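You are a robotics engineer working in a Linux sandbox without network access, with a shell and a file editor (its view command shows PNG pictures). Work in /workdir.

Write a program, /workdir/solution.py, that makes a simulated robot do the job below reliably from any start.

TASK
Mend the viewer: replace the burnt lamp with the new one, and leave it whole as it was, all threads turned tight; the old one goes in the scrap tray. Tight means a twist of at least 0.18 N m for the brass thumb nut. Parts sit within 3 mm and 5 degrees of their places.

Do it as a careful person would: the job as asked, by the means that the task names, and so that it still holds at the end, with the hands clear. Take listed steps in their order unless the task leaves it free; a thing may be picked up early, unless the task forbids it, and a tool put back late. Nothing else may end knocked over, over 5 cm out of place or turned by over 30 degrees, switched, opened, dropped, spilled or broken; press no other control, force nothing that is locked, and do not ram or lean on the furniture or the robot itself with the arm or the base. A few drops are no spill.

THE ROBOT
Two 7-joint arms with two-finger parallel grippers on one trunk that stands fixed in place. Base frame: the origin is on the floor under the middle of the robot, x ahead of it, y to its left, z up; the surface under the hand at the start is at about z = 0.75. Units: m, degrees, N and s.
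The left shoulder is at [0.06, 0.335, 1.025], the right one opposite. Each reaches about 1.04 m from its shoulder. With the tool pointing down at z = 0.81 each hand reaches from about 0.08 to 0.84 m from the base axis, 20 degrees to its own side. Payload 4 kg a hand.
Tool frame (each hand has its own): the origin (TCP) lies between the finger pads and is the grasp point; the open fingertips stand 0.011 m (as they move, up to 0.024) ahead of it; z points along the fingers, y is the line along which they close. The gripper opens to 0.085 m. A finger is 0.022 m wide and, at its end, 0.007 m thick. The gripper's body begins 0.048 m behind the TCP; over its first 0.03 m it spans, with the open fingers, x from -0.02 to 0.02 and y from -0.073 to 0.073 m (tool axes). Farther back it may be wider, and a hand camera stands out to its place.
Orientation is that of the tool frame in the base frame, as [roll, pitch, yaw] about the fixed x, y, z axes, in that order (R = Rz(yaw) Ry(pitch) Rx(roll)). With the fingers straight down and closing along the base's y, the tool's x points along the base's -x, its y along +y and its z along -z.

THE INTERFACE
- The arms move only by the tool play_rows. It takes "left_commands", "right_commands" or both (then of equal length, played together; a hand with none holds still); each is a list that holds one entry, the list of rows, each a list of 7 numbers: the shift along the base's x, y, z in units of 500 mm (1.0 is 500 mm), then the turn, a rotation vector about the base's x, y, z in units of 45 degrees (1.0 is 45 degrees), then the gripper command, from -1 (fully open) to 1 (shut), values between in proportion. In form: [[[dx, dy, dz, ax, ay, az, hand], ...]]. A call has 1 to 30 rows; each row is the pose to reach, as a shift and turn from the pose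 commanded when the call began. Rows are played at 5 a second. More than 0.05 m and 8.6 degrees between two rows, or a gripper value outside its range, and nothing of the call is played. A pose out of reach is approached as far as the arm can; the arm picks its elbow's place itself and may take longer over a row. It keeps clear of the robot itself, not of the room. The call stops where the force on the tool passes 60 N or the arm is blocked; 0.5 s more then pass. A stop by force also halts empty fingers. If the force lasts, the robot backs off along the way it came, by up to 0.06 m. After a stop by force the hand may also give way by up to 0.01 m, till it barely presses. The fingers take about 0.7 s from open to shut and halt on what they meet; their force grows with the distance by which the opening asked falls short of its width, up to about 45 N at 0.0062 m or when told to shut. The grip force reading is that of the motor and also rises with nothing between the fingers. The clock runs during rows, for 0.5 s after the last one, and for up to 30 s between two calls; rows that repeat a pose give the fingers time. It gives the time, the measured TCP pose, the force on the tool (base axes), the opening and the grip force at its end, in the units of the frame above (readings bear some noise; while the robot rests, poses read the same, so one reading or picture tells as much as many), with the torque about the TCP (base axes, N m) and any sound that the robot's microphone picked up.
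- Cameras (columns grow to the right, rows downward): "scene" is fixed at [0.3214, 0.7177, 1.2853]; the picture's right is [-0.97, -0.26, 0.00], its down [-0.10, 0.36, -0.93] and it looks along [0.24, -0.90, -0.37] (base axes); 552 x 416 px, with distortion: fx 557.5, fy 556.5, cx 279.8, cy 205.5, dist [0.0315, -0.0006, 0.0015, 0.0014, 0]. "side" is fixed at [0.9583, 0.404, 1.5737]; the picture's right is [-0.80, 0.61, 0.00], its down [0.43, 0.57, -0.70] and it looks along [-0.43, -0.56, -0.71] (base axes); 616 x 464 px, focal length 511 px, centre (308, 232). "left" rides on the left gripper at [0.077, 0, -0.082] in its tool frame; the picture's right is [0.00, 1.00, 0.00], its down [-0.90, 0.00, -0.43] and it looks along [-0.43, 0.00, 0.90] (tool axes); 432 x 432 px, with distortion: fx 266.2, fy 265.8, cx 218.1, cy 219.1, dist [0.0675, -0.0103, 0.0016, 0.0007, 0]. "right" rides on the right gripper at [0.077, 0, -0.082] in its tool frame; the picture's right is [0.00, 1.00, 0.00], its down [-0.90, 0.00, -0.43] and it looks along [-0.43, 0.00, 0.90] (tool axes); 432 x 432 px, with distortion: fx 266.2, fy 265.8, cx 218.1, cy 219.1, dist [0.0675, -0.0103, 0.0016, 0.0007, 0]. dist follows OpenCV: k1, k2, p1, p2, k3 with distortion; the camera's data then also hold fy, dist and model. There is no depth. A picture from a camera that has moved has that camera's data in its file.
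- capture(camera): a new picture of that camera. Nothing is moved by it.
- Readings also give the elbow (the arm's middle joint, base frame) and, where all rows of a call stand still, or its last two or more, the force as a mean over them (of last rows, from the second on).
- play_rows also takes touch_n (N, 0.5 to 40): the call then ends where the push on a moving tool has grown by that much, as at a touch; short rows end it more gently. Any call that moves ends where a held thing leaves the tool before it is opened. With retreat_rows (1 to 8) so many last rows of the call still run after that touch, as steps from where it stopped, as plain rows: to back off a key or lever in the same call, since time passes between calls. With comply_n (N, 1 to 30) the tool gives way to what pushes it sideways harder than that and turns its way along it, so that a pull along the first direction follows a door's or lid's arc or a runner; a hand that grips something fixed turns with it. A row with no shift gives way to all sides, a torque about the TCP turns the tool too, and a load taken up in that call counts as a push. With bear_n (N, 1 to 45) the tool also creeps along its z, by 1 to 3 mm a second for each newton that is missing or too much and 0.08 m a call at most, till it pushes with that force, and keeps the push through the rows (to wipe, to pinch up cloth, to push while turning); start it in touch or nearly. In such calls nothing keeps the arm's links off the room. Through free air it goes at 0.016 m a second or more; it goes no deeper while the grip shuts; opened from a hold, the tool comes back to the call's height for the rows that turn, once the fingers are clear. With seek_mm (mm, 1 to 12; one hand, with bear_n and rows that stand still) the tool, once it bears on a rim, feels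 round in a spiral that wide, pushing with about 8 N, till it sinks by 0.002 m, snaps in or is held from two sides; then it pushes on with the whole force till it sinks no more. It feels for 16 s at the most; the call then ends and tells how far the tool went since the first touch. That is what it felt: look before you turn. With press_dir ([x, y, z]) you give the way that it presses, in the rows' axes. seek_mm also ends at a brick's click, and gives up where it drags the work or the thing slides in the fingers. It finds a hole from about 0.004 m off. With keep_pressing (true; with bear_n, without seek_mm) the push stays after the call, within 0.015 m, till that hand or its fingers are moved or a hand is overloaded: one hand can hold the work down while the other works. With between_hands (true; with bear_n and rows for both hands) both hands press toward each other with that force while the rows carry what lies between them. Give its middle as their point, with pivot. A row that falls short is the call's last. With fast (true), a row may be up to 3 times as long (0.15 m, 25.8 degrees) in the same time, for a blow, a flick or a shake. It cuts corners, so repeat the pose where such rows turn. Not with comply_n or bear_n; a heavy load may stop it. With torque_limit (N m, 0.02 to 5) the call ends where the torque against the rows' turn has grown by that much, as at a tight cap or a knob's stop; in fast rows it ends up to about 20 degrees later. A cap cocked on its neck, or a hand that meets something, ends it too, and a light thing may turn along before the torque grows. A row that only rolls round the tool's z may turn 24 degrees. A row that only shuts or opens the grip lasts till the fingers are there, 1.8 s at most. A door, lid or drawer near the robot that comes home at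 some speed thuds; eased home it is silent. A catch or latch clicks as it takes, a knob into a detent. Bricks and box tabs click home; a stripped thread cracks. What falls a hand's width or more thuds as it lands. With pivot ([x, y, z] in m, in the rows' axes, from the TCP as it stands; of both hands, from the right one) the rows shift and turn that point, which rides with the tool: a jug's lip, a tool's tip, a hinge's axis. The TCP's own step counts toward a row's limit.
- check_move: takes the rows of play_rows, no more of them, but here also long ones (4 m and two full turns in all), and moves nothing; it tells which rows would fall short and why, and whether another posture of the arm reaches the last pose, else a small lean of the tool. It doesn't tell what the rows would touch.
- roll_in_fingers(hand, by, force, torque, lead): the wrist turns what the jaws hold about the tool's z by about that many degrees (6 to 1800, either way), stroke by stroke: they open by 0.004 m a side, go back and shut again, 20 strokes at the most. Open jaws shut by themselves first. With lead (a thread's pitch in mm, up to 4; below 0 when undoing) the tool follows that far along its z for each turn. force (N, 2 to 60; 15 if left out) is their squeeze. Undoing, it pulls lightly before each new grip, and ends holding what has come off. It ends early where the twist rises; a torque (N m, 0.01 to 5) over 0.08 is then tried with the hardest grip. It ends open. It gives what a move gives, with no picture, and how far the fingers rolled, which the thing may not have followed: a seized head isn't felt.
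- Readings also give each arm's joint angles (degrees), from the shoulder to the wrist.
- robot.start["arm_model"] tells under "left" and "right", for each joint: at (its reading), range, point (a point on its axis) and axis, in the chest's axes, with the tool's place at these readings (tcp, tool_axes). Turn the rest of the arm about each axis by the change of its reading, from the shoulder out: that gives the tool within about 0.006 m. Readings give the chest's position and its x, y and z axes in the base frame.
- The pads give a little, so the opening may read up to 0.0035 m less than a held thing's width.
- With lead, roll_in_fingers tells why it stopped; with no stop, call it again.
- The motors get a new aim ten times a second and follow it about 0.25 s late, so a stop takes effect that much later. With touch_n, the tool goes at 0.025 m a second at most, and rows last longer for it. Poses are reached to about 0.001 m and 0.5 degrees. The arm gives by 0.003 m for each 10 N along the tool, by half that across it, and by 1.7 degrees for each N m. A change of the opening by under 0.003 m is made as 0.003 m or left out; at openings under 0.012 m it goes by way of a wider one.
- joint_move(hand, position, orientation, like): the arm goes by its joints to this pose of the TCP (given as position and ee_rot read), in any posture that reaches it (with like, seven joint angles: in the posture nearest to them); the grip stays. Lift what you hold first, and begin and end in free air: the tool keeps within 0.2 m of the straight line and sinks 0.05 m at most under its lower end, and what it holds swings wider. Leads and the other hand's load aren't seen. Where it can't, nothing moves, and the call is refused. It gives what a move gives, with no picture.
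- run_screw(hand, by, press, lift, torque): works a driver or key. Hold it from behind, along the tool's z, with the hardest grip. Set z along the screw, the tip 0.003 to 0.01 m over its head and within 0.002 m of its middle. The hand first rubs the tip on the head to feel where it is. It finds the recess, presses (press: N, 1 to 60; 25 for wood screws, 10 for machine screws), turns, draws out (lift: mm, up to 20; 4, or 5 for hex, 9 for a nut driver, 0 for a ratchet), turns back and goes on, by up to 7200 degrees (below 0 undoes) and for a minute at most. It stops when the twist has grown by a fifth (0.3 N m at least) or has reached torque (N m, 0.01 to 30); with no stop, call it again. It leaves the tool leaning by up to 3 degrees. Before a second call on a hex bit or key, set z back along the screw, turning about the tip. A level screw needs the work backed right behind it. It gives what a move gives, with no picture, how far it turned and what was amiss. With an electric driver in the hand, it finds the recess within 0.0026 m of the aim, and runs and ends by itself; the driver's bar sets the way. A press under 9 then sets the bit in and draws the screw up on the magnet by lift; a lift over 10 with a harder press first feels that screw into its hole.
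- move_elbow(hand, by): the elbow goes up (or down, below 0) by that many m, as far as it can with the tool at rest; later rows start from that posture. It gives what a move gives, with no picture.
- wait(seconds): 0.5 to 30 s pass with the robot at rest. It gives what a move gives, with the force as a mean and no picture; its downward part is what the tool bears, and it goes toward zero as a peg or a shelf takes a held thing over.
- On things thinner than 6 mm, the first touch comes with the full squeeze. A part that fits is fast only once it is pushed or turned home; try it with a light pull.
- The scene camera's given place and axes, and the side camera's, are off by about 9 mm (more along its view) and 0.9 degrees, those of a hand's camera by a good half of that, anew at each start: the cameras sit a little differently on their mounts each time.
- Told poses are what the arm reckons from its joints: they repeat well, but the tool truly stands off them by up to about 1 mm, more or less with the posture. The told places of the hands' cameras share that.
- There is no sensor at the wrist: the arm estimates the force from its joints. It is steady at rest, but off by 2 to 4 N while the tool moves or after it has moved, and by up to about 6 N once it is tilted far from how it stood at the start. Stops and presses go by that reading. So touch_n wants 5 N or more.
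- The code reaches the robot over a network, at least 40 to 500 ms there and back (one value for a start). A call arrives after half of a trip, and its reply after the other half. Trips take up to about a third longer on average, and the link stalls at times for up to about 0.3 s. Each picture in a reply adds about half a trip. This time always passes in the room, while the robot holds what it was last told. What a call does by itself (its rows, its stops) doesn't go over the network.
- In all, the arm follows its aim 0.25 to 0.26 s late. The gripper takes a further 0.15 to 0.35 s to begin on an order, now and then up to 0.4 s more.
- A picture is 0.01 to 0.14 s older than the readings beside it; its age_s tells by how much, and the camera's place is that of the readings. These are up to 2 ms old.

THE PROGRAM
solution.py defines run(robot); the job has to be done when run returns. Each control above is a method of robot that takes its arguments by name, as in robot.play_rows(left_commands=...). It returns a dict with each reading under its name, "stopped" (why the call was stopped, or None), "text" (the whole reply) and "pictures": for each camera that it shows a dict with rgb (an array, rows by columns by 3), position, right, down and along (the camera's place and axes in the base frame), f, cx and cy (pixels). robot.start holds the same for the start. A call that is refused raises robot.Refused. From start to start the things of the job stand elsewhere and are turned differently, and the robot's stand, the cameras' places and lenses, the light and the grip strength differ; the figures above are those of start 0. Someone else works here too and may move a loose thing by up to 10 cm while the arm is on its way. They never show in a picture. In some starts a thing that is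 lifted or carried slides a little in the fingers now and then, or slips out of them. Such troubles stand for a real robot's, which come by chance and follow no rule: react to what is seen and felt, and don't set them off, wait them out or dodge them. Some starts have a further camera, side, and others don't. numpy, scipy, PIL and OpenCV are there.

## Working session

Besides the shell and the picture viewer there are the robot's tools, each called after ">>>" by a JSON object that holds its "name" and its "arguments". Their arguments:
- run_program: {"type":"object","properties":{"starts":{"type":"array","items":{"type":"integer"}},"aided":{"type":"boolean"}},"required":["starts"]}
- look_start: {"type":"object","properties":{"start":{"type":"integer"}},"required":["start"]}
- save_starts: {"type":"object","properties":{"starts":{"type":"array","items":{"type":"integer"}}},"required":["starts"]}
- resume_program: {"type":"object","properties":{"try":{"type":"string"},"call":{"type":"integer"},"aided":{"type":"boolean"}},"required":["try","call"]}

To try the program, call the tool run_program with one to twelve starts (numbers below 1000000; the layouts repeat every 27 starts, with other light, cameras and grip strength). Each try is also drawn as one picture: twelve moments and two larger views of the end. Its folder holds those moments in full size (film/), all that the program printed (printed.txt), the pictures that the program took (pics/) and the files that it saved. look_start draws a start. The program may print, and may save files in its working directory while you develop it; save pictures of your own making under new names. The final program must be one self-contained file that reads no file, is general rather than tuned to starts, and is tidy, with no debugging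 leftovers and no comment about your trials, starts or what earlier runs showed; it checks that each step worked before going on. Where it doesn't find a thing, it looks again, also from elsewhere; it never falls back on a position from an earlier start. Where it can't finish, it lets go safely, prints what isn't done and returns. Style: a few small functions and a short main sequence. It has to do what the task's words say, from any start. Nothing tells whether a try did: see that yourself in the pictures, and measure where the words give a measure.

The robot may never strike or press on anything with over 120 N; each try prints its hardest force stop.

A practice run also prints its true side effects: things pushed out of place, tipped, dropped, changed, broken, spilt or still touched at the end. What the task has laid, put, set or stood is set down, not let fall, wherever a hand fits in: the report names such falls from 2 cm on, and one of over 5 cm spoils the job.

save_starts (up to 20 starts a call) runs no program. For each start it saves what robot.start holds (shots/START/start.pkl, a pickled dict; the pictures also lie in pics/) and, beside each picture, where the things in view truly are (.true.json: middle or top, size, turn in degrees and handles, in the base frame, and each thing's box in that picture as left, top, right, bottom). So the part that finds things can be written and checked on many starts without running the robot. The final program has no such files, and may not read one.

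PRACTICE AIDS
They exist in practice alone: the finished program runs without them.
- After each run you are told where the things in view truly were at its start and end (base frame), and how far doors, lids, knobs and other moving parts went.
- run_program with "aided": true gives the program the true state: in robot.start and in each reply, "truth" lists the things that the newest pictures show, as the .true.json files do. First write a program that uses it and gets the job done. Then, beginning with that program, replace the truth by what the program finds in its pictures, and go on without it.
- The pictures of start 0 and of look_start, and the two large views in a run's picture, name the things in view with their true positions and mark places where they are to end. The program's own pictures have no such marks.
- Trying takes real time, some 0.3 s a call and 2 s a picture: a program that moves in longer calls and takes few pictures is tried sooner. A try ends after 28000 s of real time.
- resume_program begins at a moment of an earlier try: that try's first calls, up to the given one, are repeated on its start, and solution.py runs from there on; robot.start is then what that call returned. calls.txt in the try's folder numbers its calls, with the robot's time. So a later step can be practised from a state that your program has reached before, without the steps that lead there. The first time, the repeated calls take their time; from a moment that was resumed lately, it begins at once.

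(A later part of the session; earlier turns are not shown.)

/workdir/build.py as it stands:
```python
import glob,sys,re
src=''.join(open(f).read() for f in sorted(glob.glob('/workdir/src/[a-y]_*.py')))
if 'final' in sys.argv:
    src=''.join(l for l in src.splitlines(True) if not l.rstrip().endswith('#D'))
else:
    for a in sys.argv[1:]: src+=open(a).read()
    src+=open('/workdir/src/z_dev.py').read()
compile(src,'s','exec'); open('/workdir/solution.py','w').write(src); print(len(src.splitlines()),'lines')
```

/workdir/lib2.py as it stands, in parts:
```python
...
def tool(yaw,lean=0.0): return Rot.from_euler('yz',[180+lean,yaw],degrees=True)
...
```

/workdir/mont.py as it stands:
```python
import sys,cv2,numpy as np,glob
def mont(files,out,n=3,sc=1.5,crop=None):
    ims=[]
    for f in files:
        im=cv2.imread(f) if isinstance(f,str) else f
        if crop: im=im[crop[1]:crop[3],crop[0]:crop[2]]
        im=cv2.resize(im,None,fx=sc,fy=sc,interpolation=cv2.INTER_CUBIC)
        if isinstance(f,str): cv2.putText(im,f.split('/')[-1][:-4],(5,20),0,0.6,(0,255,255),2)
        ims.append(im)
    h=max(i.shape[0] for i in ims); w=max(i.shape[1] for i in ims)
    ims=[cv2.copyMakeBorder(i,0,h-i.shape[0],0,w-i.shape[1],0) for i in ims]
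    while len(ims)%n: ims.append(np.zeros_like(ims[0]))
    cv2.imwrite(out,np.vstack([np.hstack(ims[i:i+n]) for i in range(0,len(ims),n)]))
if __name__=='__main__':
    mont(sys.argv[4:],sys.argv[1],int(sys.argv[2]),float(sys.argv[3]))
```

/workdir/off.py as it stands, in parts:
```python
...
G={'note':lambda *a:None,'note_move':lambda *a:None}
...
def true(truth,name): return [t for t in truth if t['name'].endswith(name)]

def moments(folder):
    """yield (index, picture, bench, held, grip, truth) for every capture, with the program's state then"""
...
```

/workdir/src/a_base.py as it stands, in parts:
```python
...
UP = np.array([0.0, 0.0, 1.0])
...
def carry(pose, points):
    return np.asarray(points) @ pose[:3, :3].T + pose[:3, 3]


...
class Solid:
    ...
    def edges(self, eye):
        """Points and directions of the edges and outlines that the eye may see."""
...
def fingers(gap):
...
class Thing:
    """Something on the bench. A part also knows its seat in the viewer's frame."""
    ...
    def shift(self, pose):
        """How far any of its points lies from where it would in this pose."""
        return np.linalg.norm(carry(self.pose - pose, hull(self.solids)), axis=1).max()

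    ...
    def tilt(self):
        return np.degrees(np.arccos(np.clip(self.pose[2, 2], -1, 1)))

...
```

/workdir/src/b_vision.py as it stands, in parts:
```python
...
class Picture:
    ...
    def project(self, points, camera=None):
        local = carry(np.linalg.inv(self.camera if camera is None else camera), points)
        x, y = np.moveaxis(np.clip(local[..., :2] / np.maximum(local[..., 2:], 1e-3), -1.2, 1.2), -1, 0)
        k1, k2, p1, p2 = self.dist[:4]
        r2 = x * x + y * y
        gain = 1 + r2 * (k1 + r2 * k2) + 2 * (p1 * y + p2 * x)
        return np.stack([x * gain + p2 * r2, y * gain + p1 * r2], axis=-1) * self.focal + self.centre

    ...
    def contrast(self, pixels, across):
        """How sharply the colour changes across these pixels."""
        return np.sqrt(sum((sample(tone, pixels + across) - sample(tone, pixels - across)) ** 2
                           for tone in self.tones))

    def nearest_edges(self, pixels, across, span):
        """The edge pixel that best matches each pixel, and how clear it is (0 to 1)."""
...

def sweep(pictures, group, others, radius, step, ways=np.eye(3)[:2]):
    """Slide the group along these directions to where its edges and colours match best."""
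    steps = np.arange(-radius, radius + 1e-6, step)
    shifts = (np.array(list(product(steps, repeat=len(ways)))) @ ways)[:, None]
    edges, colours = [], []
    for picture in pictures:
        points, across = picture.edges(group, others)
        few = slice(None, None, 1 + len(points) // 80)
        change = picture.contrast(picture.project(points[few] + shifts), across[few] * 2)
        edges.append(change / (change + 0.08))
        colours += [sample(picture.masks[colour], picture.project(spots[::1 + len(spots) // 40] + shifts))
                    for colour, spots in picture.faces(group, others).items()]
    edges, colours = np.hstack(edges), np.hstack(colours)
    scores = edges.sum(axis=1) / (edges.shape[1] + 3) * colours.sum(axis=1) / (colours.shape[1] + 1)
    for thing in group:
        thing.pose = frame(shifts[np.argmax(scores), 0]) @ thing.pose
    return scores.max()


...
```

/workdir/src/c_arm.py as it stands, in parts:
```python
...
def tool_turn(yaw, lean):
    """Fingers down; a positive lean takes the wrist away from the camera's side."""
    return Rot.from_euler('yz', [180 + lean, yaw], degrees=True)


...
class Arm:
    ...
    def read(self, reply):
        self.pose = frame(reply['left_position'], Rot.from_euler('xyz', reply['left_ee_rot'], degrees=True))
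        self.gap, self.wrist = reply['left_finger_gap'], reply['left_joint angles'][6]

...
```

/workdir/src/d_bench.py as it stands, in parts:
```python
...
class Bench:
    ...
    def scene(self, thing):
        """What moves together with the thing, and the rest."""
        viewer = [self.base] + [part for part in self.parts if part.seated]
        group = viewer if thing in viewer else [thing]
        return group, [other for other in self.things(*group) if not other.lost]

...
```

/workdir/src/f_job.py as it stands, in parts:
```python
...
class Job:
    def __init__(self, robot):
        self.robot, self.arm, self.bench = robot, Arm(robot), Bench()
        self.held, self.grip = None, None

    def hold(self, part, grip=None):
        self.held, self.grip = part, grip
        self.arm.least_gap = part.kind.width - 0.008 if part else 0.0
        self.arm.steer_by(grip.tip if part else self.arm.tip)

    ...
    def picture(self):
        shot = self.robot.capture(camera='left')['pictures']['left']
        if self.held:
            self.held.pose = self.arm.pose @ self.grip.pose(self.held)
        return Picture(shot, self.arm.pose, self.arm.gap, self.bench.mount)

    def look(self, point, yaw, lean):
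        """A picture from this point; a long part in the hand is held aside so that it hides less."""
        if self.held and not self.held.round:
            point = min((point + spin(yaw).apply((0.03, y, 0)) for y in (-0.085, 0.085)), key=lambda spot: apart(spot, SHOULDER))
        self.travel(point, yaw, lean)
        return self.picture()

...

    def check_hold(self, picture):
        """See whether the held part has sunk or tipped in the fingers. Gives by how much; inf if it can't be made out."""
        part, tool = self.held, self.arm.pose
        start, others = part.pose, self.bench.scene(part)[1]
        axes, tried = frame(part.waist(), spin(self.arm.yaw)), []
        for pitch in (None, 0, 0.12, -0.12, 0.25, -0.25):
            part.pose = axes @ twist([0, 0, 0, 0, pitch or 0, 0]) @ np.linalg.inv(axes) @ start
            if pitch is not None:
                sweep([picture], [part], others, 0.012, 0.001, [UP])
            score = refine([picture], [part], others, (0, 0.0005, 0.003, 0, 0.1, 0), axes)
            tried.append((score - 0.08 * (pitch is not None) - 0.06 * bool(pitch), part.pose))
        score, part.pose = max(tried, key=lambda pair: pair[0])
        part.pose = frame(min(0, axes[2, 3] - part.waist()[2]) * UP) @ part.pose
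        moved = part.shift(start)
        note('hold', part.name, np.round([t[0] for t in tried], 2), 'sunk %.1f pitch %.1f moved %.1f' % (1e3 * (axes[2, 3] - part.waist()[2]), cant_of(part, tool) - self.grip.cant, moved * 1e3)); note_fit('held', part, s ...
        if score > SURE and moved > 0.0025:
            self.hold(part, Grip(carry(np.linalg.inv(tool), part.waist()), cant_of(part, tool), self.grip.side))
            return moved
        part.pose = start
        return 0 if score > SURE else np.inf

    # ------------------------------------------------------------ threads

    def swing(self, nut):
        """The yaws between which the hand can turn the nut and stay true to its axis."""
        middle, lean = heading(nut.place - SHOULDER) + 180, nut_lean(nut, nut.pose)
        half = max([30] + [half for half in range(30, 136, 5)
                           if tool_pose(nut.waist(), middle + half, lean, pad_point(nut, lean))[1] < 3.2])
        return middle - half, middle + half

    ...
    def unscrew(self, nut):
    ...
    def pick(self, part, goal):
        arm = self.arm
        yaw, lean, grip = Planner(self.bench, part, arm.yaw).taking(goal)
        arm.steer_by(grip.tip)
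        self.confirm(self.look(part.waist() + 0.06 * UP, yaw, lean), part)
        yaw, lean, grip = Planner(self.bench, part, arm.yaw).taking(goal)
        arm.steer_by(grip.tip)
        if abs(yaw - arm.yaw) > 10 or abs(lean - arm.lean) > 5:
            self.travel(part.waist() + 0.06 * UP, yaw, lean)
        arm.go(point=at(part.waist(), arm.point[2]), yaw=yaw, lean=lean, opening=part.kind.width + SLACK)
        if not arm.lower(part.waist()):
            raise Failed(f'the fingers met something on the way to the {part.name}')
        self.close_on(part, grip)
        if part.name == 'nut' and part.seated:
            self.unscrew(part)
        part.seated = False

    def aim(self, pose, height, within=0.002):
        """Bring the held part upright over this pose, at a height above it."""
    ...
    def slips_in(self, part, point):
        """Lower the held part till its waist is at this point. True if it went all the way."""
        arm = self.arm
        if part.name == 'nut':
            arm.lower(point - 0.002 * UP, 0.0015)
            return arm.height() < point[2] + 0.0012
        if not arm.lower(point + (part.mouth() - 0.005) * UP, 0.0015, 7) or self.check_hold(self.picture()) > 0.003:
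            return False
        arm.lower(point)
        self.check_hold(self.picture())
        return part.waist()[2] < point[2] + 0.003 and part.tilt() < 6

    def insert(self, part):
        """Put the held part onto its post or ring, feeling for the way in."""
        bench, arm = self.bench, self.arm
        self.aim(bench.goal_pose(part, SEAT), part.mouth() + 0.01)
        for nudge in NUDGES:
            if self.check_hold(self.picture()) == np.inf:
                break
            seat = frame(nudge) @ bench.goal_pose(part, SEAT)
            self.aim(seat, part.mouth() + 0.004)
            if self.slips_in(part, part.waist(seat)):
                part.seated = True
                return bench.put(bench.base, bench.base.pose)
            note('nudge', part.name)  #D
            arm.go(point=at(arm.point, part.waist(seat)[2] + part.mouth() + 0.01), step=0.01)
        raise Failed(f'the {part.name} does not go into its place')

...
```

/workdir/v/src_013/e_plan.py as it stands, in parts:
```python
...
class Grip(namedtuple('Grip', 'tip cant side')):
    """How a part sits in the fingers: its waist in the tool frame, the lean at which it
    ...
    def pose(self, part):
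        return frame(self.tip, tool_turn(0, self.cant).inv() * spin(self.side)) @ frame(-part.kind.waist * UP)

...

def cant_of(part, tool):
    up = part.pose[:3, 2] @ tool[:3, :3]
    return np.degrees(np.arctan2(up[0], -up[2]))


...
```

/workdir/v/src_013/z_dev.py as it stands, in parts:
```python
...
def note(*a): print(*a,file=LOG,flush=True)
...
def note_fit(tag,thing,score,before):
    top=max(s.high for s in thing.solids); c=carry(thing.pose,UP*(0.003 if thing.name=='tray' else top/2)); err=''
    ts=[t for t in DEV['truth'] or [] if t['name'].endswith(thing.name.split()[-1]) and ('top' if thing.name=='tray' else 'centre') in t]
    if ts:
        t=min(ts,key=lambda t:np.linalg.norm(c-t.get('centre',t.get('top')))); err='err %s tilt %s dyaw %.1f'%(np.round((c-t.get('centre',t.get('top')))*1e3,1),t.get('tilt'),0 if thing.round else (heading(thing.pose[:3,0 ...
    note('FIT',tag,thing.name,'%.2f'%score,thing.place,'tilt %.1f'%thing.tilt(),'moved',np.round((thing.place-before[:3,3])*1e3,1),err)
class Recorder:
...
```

```bash
cd /workdir && cat > t11.py <<'E'
from off import *
import sys,time
def imprint(picture, part, others):
    points, across = picture.edges([part], others)
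    pixels = picture.project(points)
    found, clear = picture.nearest_edges(pixels, across, 3)
    keep = clear > 0.6
    return carry(np.linalg.inv(part.pose), points[keep]), across[keep], (found - pixels)[keep], picture.contrast(found, across)[keep]
for run in sys.argv[1:]:
    print(run); first=None
    for k,st,make in moments('runs/'+run):
        if st['held'] is None: first=None; continue
        p,b,held,grip=make()
        ts=true(p.truth,held.name.split()[-1])
        if not ts: continue
        top=max(s.high for s in held.solids); c=carry(held.pose,UP*top/2)
        t=min(ts,key=lambda t:np.linalg.norm(c-t['centre'])); cc=carry(np.linalg.inv(p.tool),t['centre'])
        if first is None:
            first=grip,imprint(p,held,b.scene(held)[1]),cc; n=0; continue
        n+=1
        if n>9: continue
        grip,(points,across,offsets,c0),cc0=first
        t0=time.time()
        tries=[Grip(grip.tip+tool_turn(0,grip.cant).inv().apply(-s*UP),grip.cant+a,grip.side) for s in np.arange(0,0.0141,0.0005) for a in np.arange(-15,15.1,1)]
        pts=np.array([carry(p.tool@g.pose(held),points) for g in tries])
        ch=p.contrast(p.project(pts)+offsets,across)
        sc=np.mean(np.minimum(1,ch/np.minimum(c0,0.15)),axis=1)
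        pen=np.array([3*np.linalg.norm(g.tip-grip.tip)+0.002*abs(g.cant-grip.cant) for g in tries])
        i=np.argmax(sc-pen); g=tries[i]
        nomtilt=Thing(held.name,pose=p.tool@g.pose(held)).tilt()
        print(k,held.name,len(points),'score %.2f zero %.2f med %.2f'%(sc[i],sc[15],np.median(sc)),'sunk %.1f (true %.1f) pitch %.0f tilt %.0f/%.0f'%((g.tip-grip.tip)[2]*1e3,(cc-cc0)[2]*1e3,g.cant-grip.cant,nomtilt,t['tilt']))
print(time.time()-t0)
E
python3 t11.py 013_start53 013_start27 013_start31 | sed 's/  */ /g'
```

```text
013_start53
37 new lamp 48 score 0.86 zero 0.82 med 0.60 sunk 0.0 (true 0.4) pitch 4 tilt 1/5
38 new lamp 48 score 0.94 zero 0.93 med 0.59 sunk 0.0 (true -0.2) pitch 3 tilt 2/5
39 new lamp 48 score 0.94 zero 0.94 med 0.59 sunk 0.0 (true -0.2) pitch 0 tilt 5/5
40 new lamp 48 score 0.93 zero 0.93 med 0.62 sunk 0.0 (true -0.1) pitch 1 tilt 4/5
41 new lamp 48 score 0.90 zero 0.89 med 0.61 sunk 0.0 (true 0.5) pitch 1 tilt 4/5
42 new lamp 48 score 0.95 zero 0.92 med 0.62 sunk 0.0 (true -0.1) pitch 2 tilt 2/5
43 new lamp 48 score 0.90 zero 0.89 med 0.54 sunk 0.0 (true -0.1) pitch 3 tilt 1/5
44 new lamp 48 score 0.94 zero 0.93 med 0.57 sunk 0.0 (true 0.5) pitch 1 tilt 3/4
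48 diffuser 55 score 1.00 zero 1.00 med 0.50 sunk 0.0 (true -0.3) pitch 0 tilt 0/0
49 diffuser 55 score 1.00 zero 1.00 med 0.50 sunk 0.0 (true 0.5) pitch 0 tilt 0/0
50 diffuser 55 score 1.00 zero 1.00 med 0.50 sunk 0.0 (true 0.6) pitch 0 tilt 0/0
54 plate 98 score 0.73 zero 0.38 med 0.35 sunk 6.5 (true 8.1) pitch 0 tilt 12/12
55 plate 98 score 0.83 zero 0.35 med 0.39 sunk 6.0 (true 6.8) pitch 0 tilt 20/20
56 plate 98 score 0.67 zero 0.37 med 0.33 sunk 10.0 (true 7.0) pitch 3 tilt 9/12
57 plate 98 score 0.77 zero 0.36 med 0.37 sunk 6.0 (true 6.8) pitch 0 tilt 12/12
58 plate 98 score 0.76 zero 0.35 med 0.36 sunk 5.5 (true 6.6) pitch 0 tilt 0/0
59 plate 98 score 0.78 zero 0.34 med 0.35 sunk 6.5 (true 7.6) pitch 0 tilt 0/0
60 plate 98 score 0.81 zero 0.35 med 0.38 sunk 6.0 (true 7.3) pitch 0 tilt 12/12
61 plate 98 score 0.83 zero 0.32 med 0.37 sunk 6.5 (true 7.0) pitch 1 tilt 11/12
013_start27
37 new lamp 54 score 0.82 zero 0.82 med 0.62 sunk 0.0 (true -0.6) pitch 0 tilt 1/1
38 new lamp 54 score 0.84 zero 0.84 med 0.67 sunk 0.0 (true -0.7) pitch 0 tilt 1/2
39 new lamp 54 score 0.87 zero 0.87 med 0.66 sunk 0.0 (true 0.1) pitch 0 tilt 1/2
43 diffuser 57 score 0.98 zero 0.95 med 0.53 sunk 1.0 (true 0.4) pitch 0 tilt 1/1
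44 diffuser 57 score 0.99 zero 0.99 med 0.53 sunk 0.5 (true 0.7) pitch 0 tilt 1/1
45 diffuser 57 score 0.99 zero 0.99 med 0.54 sunk 0.0 (true 0.6) pitch 0 tilt 1/0
49 plate 64 score 0.97 zero 0.96 med 0.35 sunk 0.5 (true 0.3) pitch 0 tilt 12/12
50 plate 64 score 0.95 zero 0.95 med 0.37 sunk 0.0 (true 0.3) pitch 0 tilt 0/0
51 plate 64 score 0.85 zero 0.84 med 0.43 sunk 0.5 (true 0.5) pitch -2 tilt 2/0
52 plate 64 score 0.97 zero 0.96 med 0.35 sunk 0.5 (true 0.3) pitch 0 tilt 12/12
53 plate 64 score 0.96 zero 0.96 med 0.39 sunk 0.0 (true 0.2) pitch 0 tilt 12/12
54 plate 64 score 0.96 zero 0.96 med 0.38 sunk 0.0 (true -0.0) pitch 0 tilt 20/20
55 plate 64 score 0.96 zero 0.96 med 0.39 sunk 0.0 (true 0.7) pitch 0 tilt 0/0
56 plate 64 score 0.94 zero 0.94 med 0.36 sunk 0.0 (true 0.4) pitch 0 tilt 0/0
57 plate 64 score 0.70 zero 0.61 med 0.32 sunk 2.0 (true 2.2) pitch 0 tilt 43/42
013_start31
34 burnt lamp 57 score 0.88 zero 0.88 med 0.48 sunk 0.0 (true -0.7) pitch 0 tilt 19/19
35 burnt lamp 57 score 0.74 zero 0.65 med 0.57 sunk 1.5 (true -0.3) pitch 0 tilt 13/13
36 burnt lamp 57 score 0.80 zero 0.76 med 0.50 sunk 1.0 (true -0.3) pitch -1 tilt 13/12
37 burnt lamp 57 score 0.83 zero 0.81 med 0.48 sunk 1.0 (true -0.2) pitch 0 tilt 2/2
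44 new lamp 55 score 0.87 zero 0.84 med 0.61 sunk 0.5 (true -0.6) pitch 0 tilt 2/2
45 new lamp 55 score 0.94 zero 0.94 med 0.62 sunk 0.0 (true 0.3) pitch 1 tilt 9/10
46 new lamp 55 score 0.89 zero 0.89 med 0.56 sunk 0.0 (true -0.4) pitch 0 tilt 10/10
47 new lamp 55 score 0.93 zero 0.93 med 0.62 sunk 0.0 (true 0.5) pitch 1 tilt 8/9
48 new lamp 55 score 0.95 zero 0.95 med 0.60 sunk 0.0 (true 0.2) pitch 0 tilt 9/9
49 new lamp 55 score 0.84 zero 0.82 med 0.59 sunk 0.5 (true -0.0) pitch 0 tilt 9/9
50 new lamp 55 score 0.84 zero 0.82 med 0.56 sunk 0.5 (true 0.3) pitch -1 tilt 10/9
51 new lamp 55 score 0.89 zero 0.89 med 0.59 sunk 0.0 (true 0.6) pitch 0 tilt 9/9
52 new lamp 55 score 0.85 zero 0.84 med 0.56 sunk 0.0 (true 0.7) pitch -1 tilt 10/9
63 new lamp 58 score 0.90 zero 0.90 med 0.64 sunk 0.5 (true -0.7) pitch 0 tilt 2/2
64 new lamp 58 score 0.83 zero 0.83 med 0.56 sunk 0.0 (true -0.6) pitch 0 tilt 2/2
65 new lamp 58 score 0.79 zero 0.79 med 0.56 sunk 0.0 (true -0.8) pitch 0 tilt 2/2
66 new lamp 58 score 0.85 zero 0.85 med 0.60 sunk 0.0 (true -1.1) pitch 0 tilt 2/2
67 new lamp 58 score 0.79 zero 0.79 med 0.56 sunk 0.0 (true -0.0) pitch -1 tilt 3/2
68 new lamp 58 score 0.76 zero 0.76 med 0.54 sunk 0.0 (true -0.6) pitch 0 tilt 2/2
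69 new lamp 58 score 0.87 zero 0.87 med 0.61 sunk 0.0 (true -0.3) pitch 0 tilt 2/2
70 new lamp 58 score 0.91 zero 0.91 med 0.62 sunk 0.0 (true -0.7) pitch 0 tilt 1/2
71 new lamp 58 score 0.70 zero 0.70 med 0.54 sunk 0.0 (true -0.5) pitch 0 tilt 1/2
76 diffuser 59 score 0.98 zero 0.97 med 0.48 sunk 0.5 (true -0.3) pitch 0 tilt 0/0
77 diffuser 59 score 0.97 zero 0.97 med 0.48 sunk 0.0 (true -0.4) pitch 0 tilt 0/0
78 diffuser 59 score 0.97 zero 0.97 med 0.49 sunk 0.0 (true 0.0) pitch 0 tilt 0/0
82 plate 107 score 0.81 zero 0.81 med 0.31 sunk 0.0 (true -0.6) pitch 0 tilt 14/14
83 plate 107 score 0.77 zero 0.77 med 0.25 sunk 0.0 (true -0.4) pitch 0 tilt 34/35
84 plate 107 score 0.73 zero 0.73 med 0.30 sunk 0.0 (true -0.5) pitch 0 tilt 35/35
85 plate 107 score 0.89 zero 0.89 med 0.32 sunk 0.0 (true -0.2) pitch 0 tilt 20/20
86 plate 107 score 0.86 zero 0.86 med 0.32 sunk 0.0 (true -0.7) pitch 0 tilt 12/12
87 plate 107 score 0.75 zero 0.44 med 0.34 sunk 2.5 (true 2.4) pitch 0 tilt 12/12
88 plate 107 score 0.78 zero 0.44 med 0.36 sunk 3.0 (true 3.1) pitch 0 tilt 5/5
89 plate 107 score 0.74 zero 0.55 med 0.34 sunk 0.5 (true 3.0) pitch -2 tilt 6/5
90 plate 107 score 0.79 zero 0.46 med 0.36 sunk 2.5 (true 3.5) pitch 0 tilt 12/12
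0.16225337982177734
```

```bash
cd /workdir && python3 - <<'E'
def sub(f,a,b):
    s=open(f).read(); assert s.count(a)==1,(f,a,s.count(a)); open(f,'w').write(s.replace(a,b))
A,B,C,D,E,F=['src/'+n for n in ('a_base.py','b_vision.py','c_arm.py','d_bench.py','e_plan.py','f_job.py')]
sub(E,"""def cant_of(""",'''class Imprint:
    """The edges of a part as the camera saw them when it had just been gripped."""

    def __init__(self, picture, part, grip, others):
        points, across = picture.edges([part], others)
        pixels = picture.project(points)
        found, clear = picture.nearest_edges(pixels, across, 3)
        keep = clear > 0.6
        self.part, self.grip, self.points = part, grip, carry(np.linalg.inv(part.pose), points[keep])
        self.across, self.offsets = across[keep], (found - pixels)[keep]
        self.strength = np.clip(picture.contrast(found[keep], self.across), 0.03, 0.15)

    def grip_in(self, picture):
        """The grip that explains where these edges are now: the part may have sunk or tipped."""
        (tip, cant, side), down = self.grip, tool_turn(0, self.grip.cant).inv().apply(-UP)
        slides = np.array(list(product([0, *np.arange(0.0015, 0.015, 0.0005)], np.arange(-16, 17, 2))))
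        grips = [Grip(tip + sunk * down, cant + tipped, side) for sunk, tipped in slides]
        points = np.array([carry(picture.hand.pose @ grip.pose(self.part), self.points) for grip in grips])
        shown = np.minimum(1, picture.contrast(picture.project(points) + self.offsets, self.across) / self.strength)
        scores = shown.sum(axis=1) / (len(self.points) + 1) - abs(slides) @ (4, 0.012) - 0.05 * slides.any(axis=1)
        note('hold', self.part.name, len(self.points), 'zero %.2f best %.2f' % (scores[8], scores.max()), slides[np.argmax(scores)] * (1000, 1))  #D
        return grips[np.argmax(scores)]


def cant_of(''')
s=open(F).read()
def block(start,end,new):
    global s
    i=s.index(start); j=s.index(end,i); s=s[:i]+new+s[j:]
block("    def check_hold(","    # ------------------------------------------------------------ threads",'''    def check_hold(self, picture):
        """Allow for a slide of the held part in the fingers. Gives how far it has moved since the last look."""
        part, before = self.held, self.held.pose
        self.hold(part, self.imprint.grip_in(picture))
        part.pose = self.arm.pose @ self.grip.pose(part)
        note_fit('held', part, 0, before)  #D
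        return part.shift(before)

''')
s=s.replace("self.held, self.grip = None, None","self.held, self.grip, self.imprint = None, None, None")
s=s.replace('''            self.unscrew(part)
        part.seated = False
''','''            self.unscrew(part)
        part.seated = False
        self.imprint = Imprint(self.picture(), part, self.grip, self.bench.scene(part)[1])
''')
s=s.replace('''            if self.check_hold(self.picture()) == np.inf:
                break
''','''            self.check_hold(self.picture())
''')
open(F,'w').write(s)
sub(B,"""def sweep(pictures, group, others, radius, step, ways=np.eye(3)[:2]):
    \"\"\"Slide the group along these directions to where its edges and colours match best.\"\"\"
    steps = np.arange(-radius, radius + 1e-6, step)
    shifts = (np.array(list(product(steps, repeat=len(ways)))) @ ways)[:, None]
""","""def sweep(pictures, group, others, radius, step):
    \"\"\"Slide the group on the level to where its edges and colours match best.\"\"\"
    steps = np.arange(-radius, radius + 1e-6, step)
    shifts = np.array(list(product(steps, steps, [0])))[:, None]
""")
sub('src/z_dev.py',"""    note('FIT',tag""","""    if tag=='held' and not err: return
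    note('FIT',tag""")
E
python3 build.py && python3 -m pyflakes solution.py 2>/dev/null | head; sed -n '/def pick/,/def sort_out/p' src/f_job.py
```

```text
1237 lines
    def pick(self, part, goal):
        arm = self.arm
        yaw, lean, grip = Planner(self.bench, part, arm.yaw).taking(goal)
        arm.steer_by(grip.tip)
        self.confirm(self.look(part.waist() + 0.06 * UP, yaw, lean), part)
        yaw, lean, grip = Planner(self.bench, part, arm.yaw).taking(goal)
        arm.steer_by(grip.tip)
        if abs(yaw - arm.yaw) > 10 or abs(lean - arm.lean) > 5:
            self.travel(part.waist() + 0.06 * UP, yaw, lean)
        arm.go(point=at(part.waist(), arm.point[2]), yaw=yaw, lean=lean, opening=part.kind.width + SLACK)
        if not arm.lower(part.waist()):
            raise Failed(f'the fingers met something on the way to the {part.name}')
        self.close_on(part, grip)
        if part.name == 'nut' and part.seated:
            self.unscrew(part)
        part.seated = False
        self.imprint = Imprint(self.picture(), part, self.grip, self.bench.scene(part)[1])

    def aim(self, pose, height, within=0.002):
        """Bring the held part upright over this pose, at a height above it."""
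        part, arm = self.held, self.arm
        yaw = arm.yaw if part.round else arm.yaw + (heading(pose[:3, 0]) - self.grip.side - arm.yaw + 180) % 360 - 180
        point = part.waist(pose) + height * UP
        arm.go(point=at(point, max(point[2], arm.point[2])), yaw=yaw, lean=self.grip.lean())
        if arm.point[2] > point[2] + 0.001 and not arm.lower(point, within=within):
            raise Failed(f'the {part.name} met something on its way down')

    def slips_in(self, part, point):
        """Lower the held part till its waist is at this point. True if it went all the way."""
        arm = self.arm
        if part.name == 'nut':
            arm.lower(point - 0.002 * UP, 0.0015)
            return arm.height() < point[2] + 0.0012
        if not arm.lower(point + (part.mouth() - 0.005) * UP, 0.0015, 7) or self.check_hold(self.picture()) > 0.003:
            return False
        arm.lower(point)
        self.check_hold(self.picture())
        return part.waist()[2] < point[2] + 0.003 and part.tilt() < 6

    def insert(self, part):
        """Put the held part onto its post or ring, feeling for the way in."""
        bench, arm = self.bench, self.arm
        self.aim(bench.goal_pose(part, SEAT), part.mouth() + 0.01)
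        for nudge in NUDGES:
            self.check_hold(self.picture())
            seat = frame(nudge) @ bench.goal_pose(part, SEAT)
            self.aim(seat, part.mouth() + 0.004)
            if self.slips_in(part, part.waist(seat)):
                part.seated = True
                return bench.put(bench.base, bench.base.pose)
            note('nudge', part.name)  #D
            arm.go(point=at(arm.point, part.waist(seat)[2] + part.mouth() + 0.01), step=0.01)
        raise Failed(f'the {part.name} does not go into its place')

    def set_down(self, part, pose, support):
        self.check_hold(self.picture())
        self.aim(pose, 0, within=0.012)
        pose = self.arm.pose @ self.grip.pose(part)
        part.pose = part.resting(carry(pose, hull(part.solids)).mean(axis=0), squared(Rot.from_matrix(pose[:3, :3])), support)

    def place(self, goal):
        part, bench, arm = self.held, self.bench, self.arm
        planner = Planner(bench, part, arm.yaw)
        if goal == ASIDE:
            pose, yaw = planner.parking(self.grip, arm.point)
        else:
            pose = bench.goal_pose(part, goal)
            yaw = planner.landing(self.grip, pose, goal == SEAT)[1]
            picture = self.look(part.waist(pose) + (part.mouth() + 0.03) * UP, yaw, self.grip.lean())
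            self.check_hold(picture)
            self.confirm(picture, bench.base if goal == SEAT else bench.tray)
            pose = bench.goal_pose(part, goal)
        self.travel(part.waist(pose), yaw, self.grip.lean())
        if goal == SEAT:
            self.insert(part)
            if part.name == 'nut':
                self.tighten(part)
        else:
            self.set_down(part, pose, TABLE + TRAY_FLOOR * (goal == TRAY))
        self.let_go()
        self.confirm(self.look(part.waist() + 0.06 * UP, arm.yaw, arm.lean), part)

    def let_go(self):
        self.hold(None)
        self.arm.go(opening=min(OPEN, max(self.arm.gap + SLACK, self.arm.opening)))

    def sort_out(self):
```

```bash
cd /workdir && python3 - <<'E'
def sub(f,a,b):
    s=open(f).read(); assert s.count(a)==1,(f,a,s.count(a)); open(f,'w').write(s.replace(a,b))
E='src/e_plan.py'
sub(E,"(tip, cant, side), down = self.grip, tool_turn(0, self.grip.cant).inv().apply(-UP)","tip, cant, side = self.grip")
sub(E,"Grip(tip + sunk * down,","Grip(tip + sunk * self.down,")
sub(E,"        self.across, self.offsets = across[keep], (found - pixels)[keep]\n","        self.across, self.offsets, self.down = across[keep], (found - pixels)[keep], -picture.hand.pose[2, :3]\n")
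E
python3 build.py && cat > t10.py <<'E'
from off import *
G['note']=print; G['note_fit']=lambda *a:0
imp=None
for k,st,make in moments('runs/013_start53'):
    if k not in (53,54,55): continue
    p,b,held,grip=make()
    if imp is None: imp=Imprint(p,held,grip,b.scene(held)[1])
    print(imp.grip_in(p))
E
python3 t10.py
```

```text
1237 lines
hold plate 98 zero 0.99 best 0.99 [0. 0.]
Grip(tip=array([0.    , 0.    , 0.0164]), cant=np.float64(4.318742774749724e-06), side=0)
hold plate 98 zero 0.37 best 0.64 [6.5 0. ]
Grip(tip=array([0.    , 0.    , 0.0229]), cant=np.float64(4.318742774749724e-06), side=0)
hold plate 98 zero 0.35 best 0.73 [5.5 0. ]
Grip(tip=array([0.    , 0.    , 0.0219]), cant=np.float64(4.318742774749724e-06), side=0)
```

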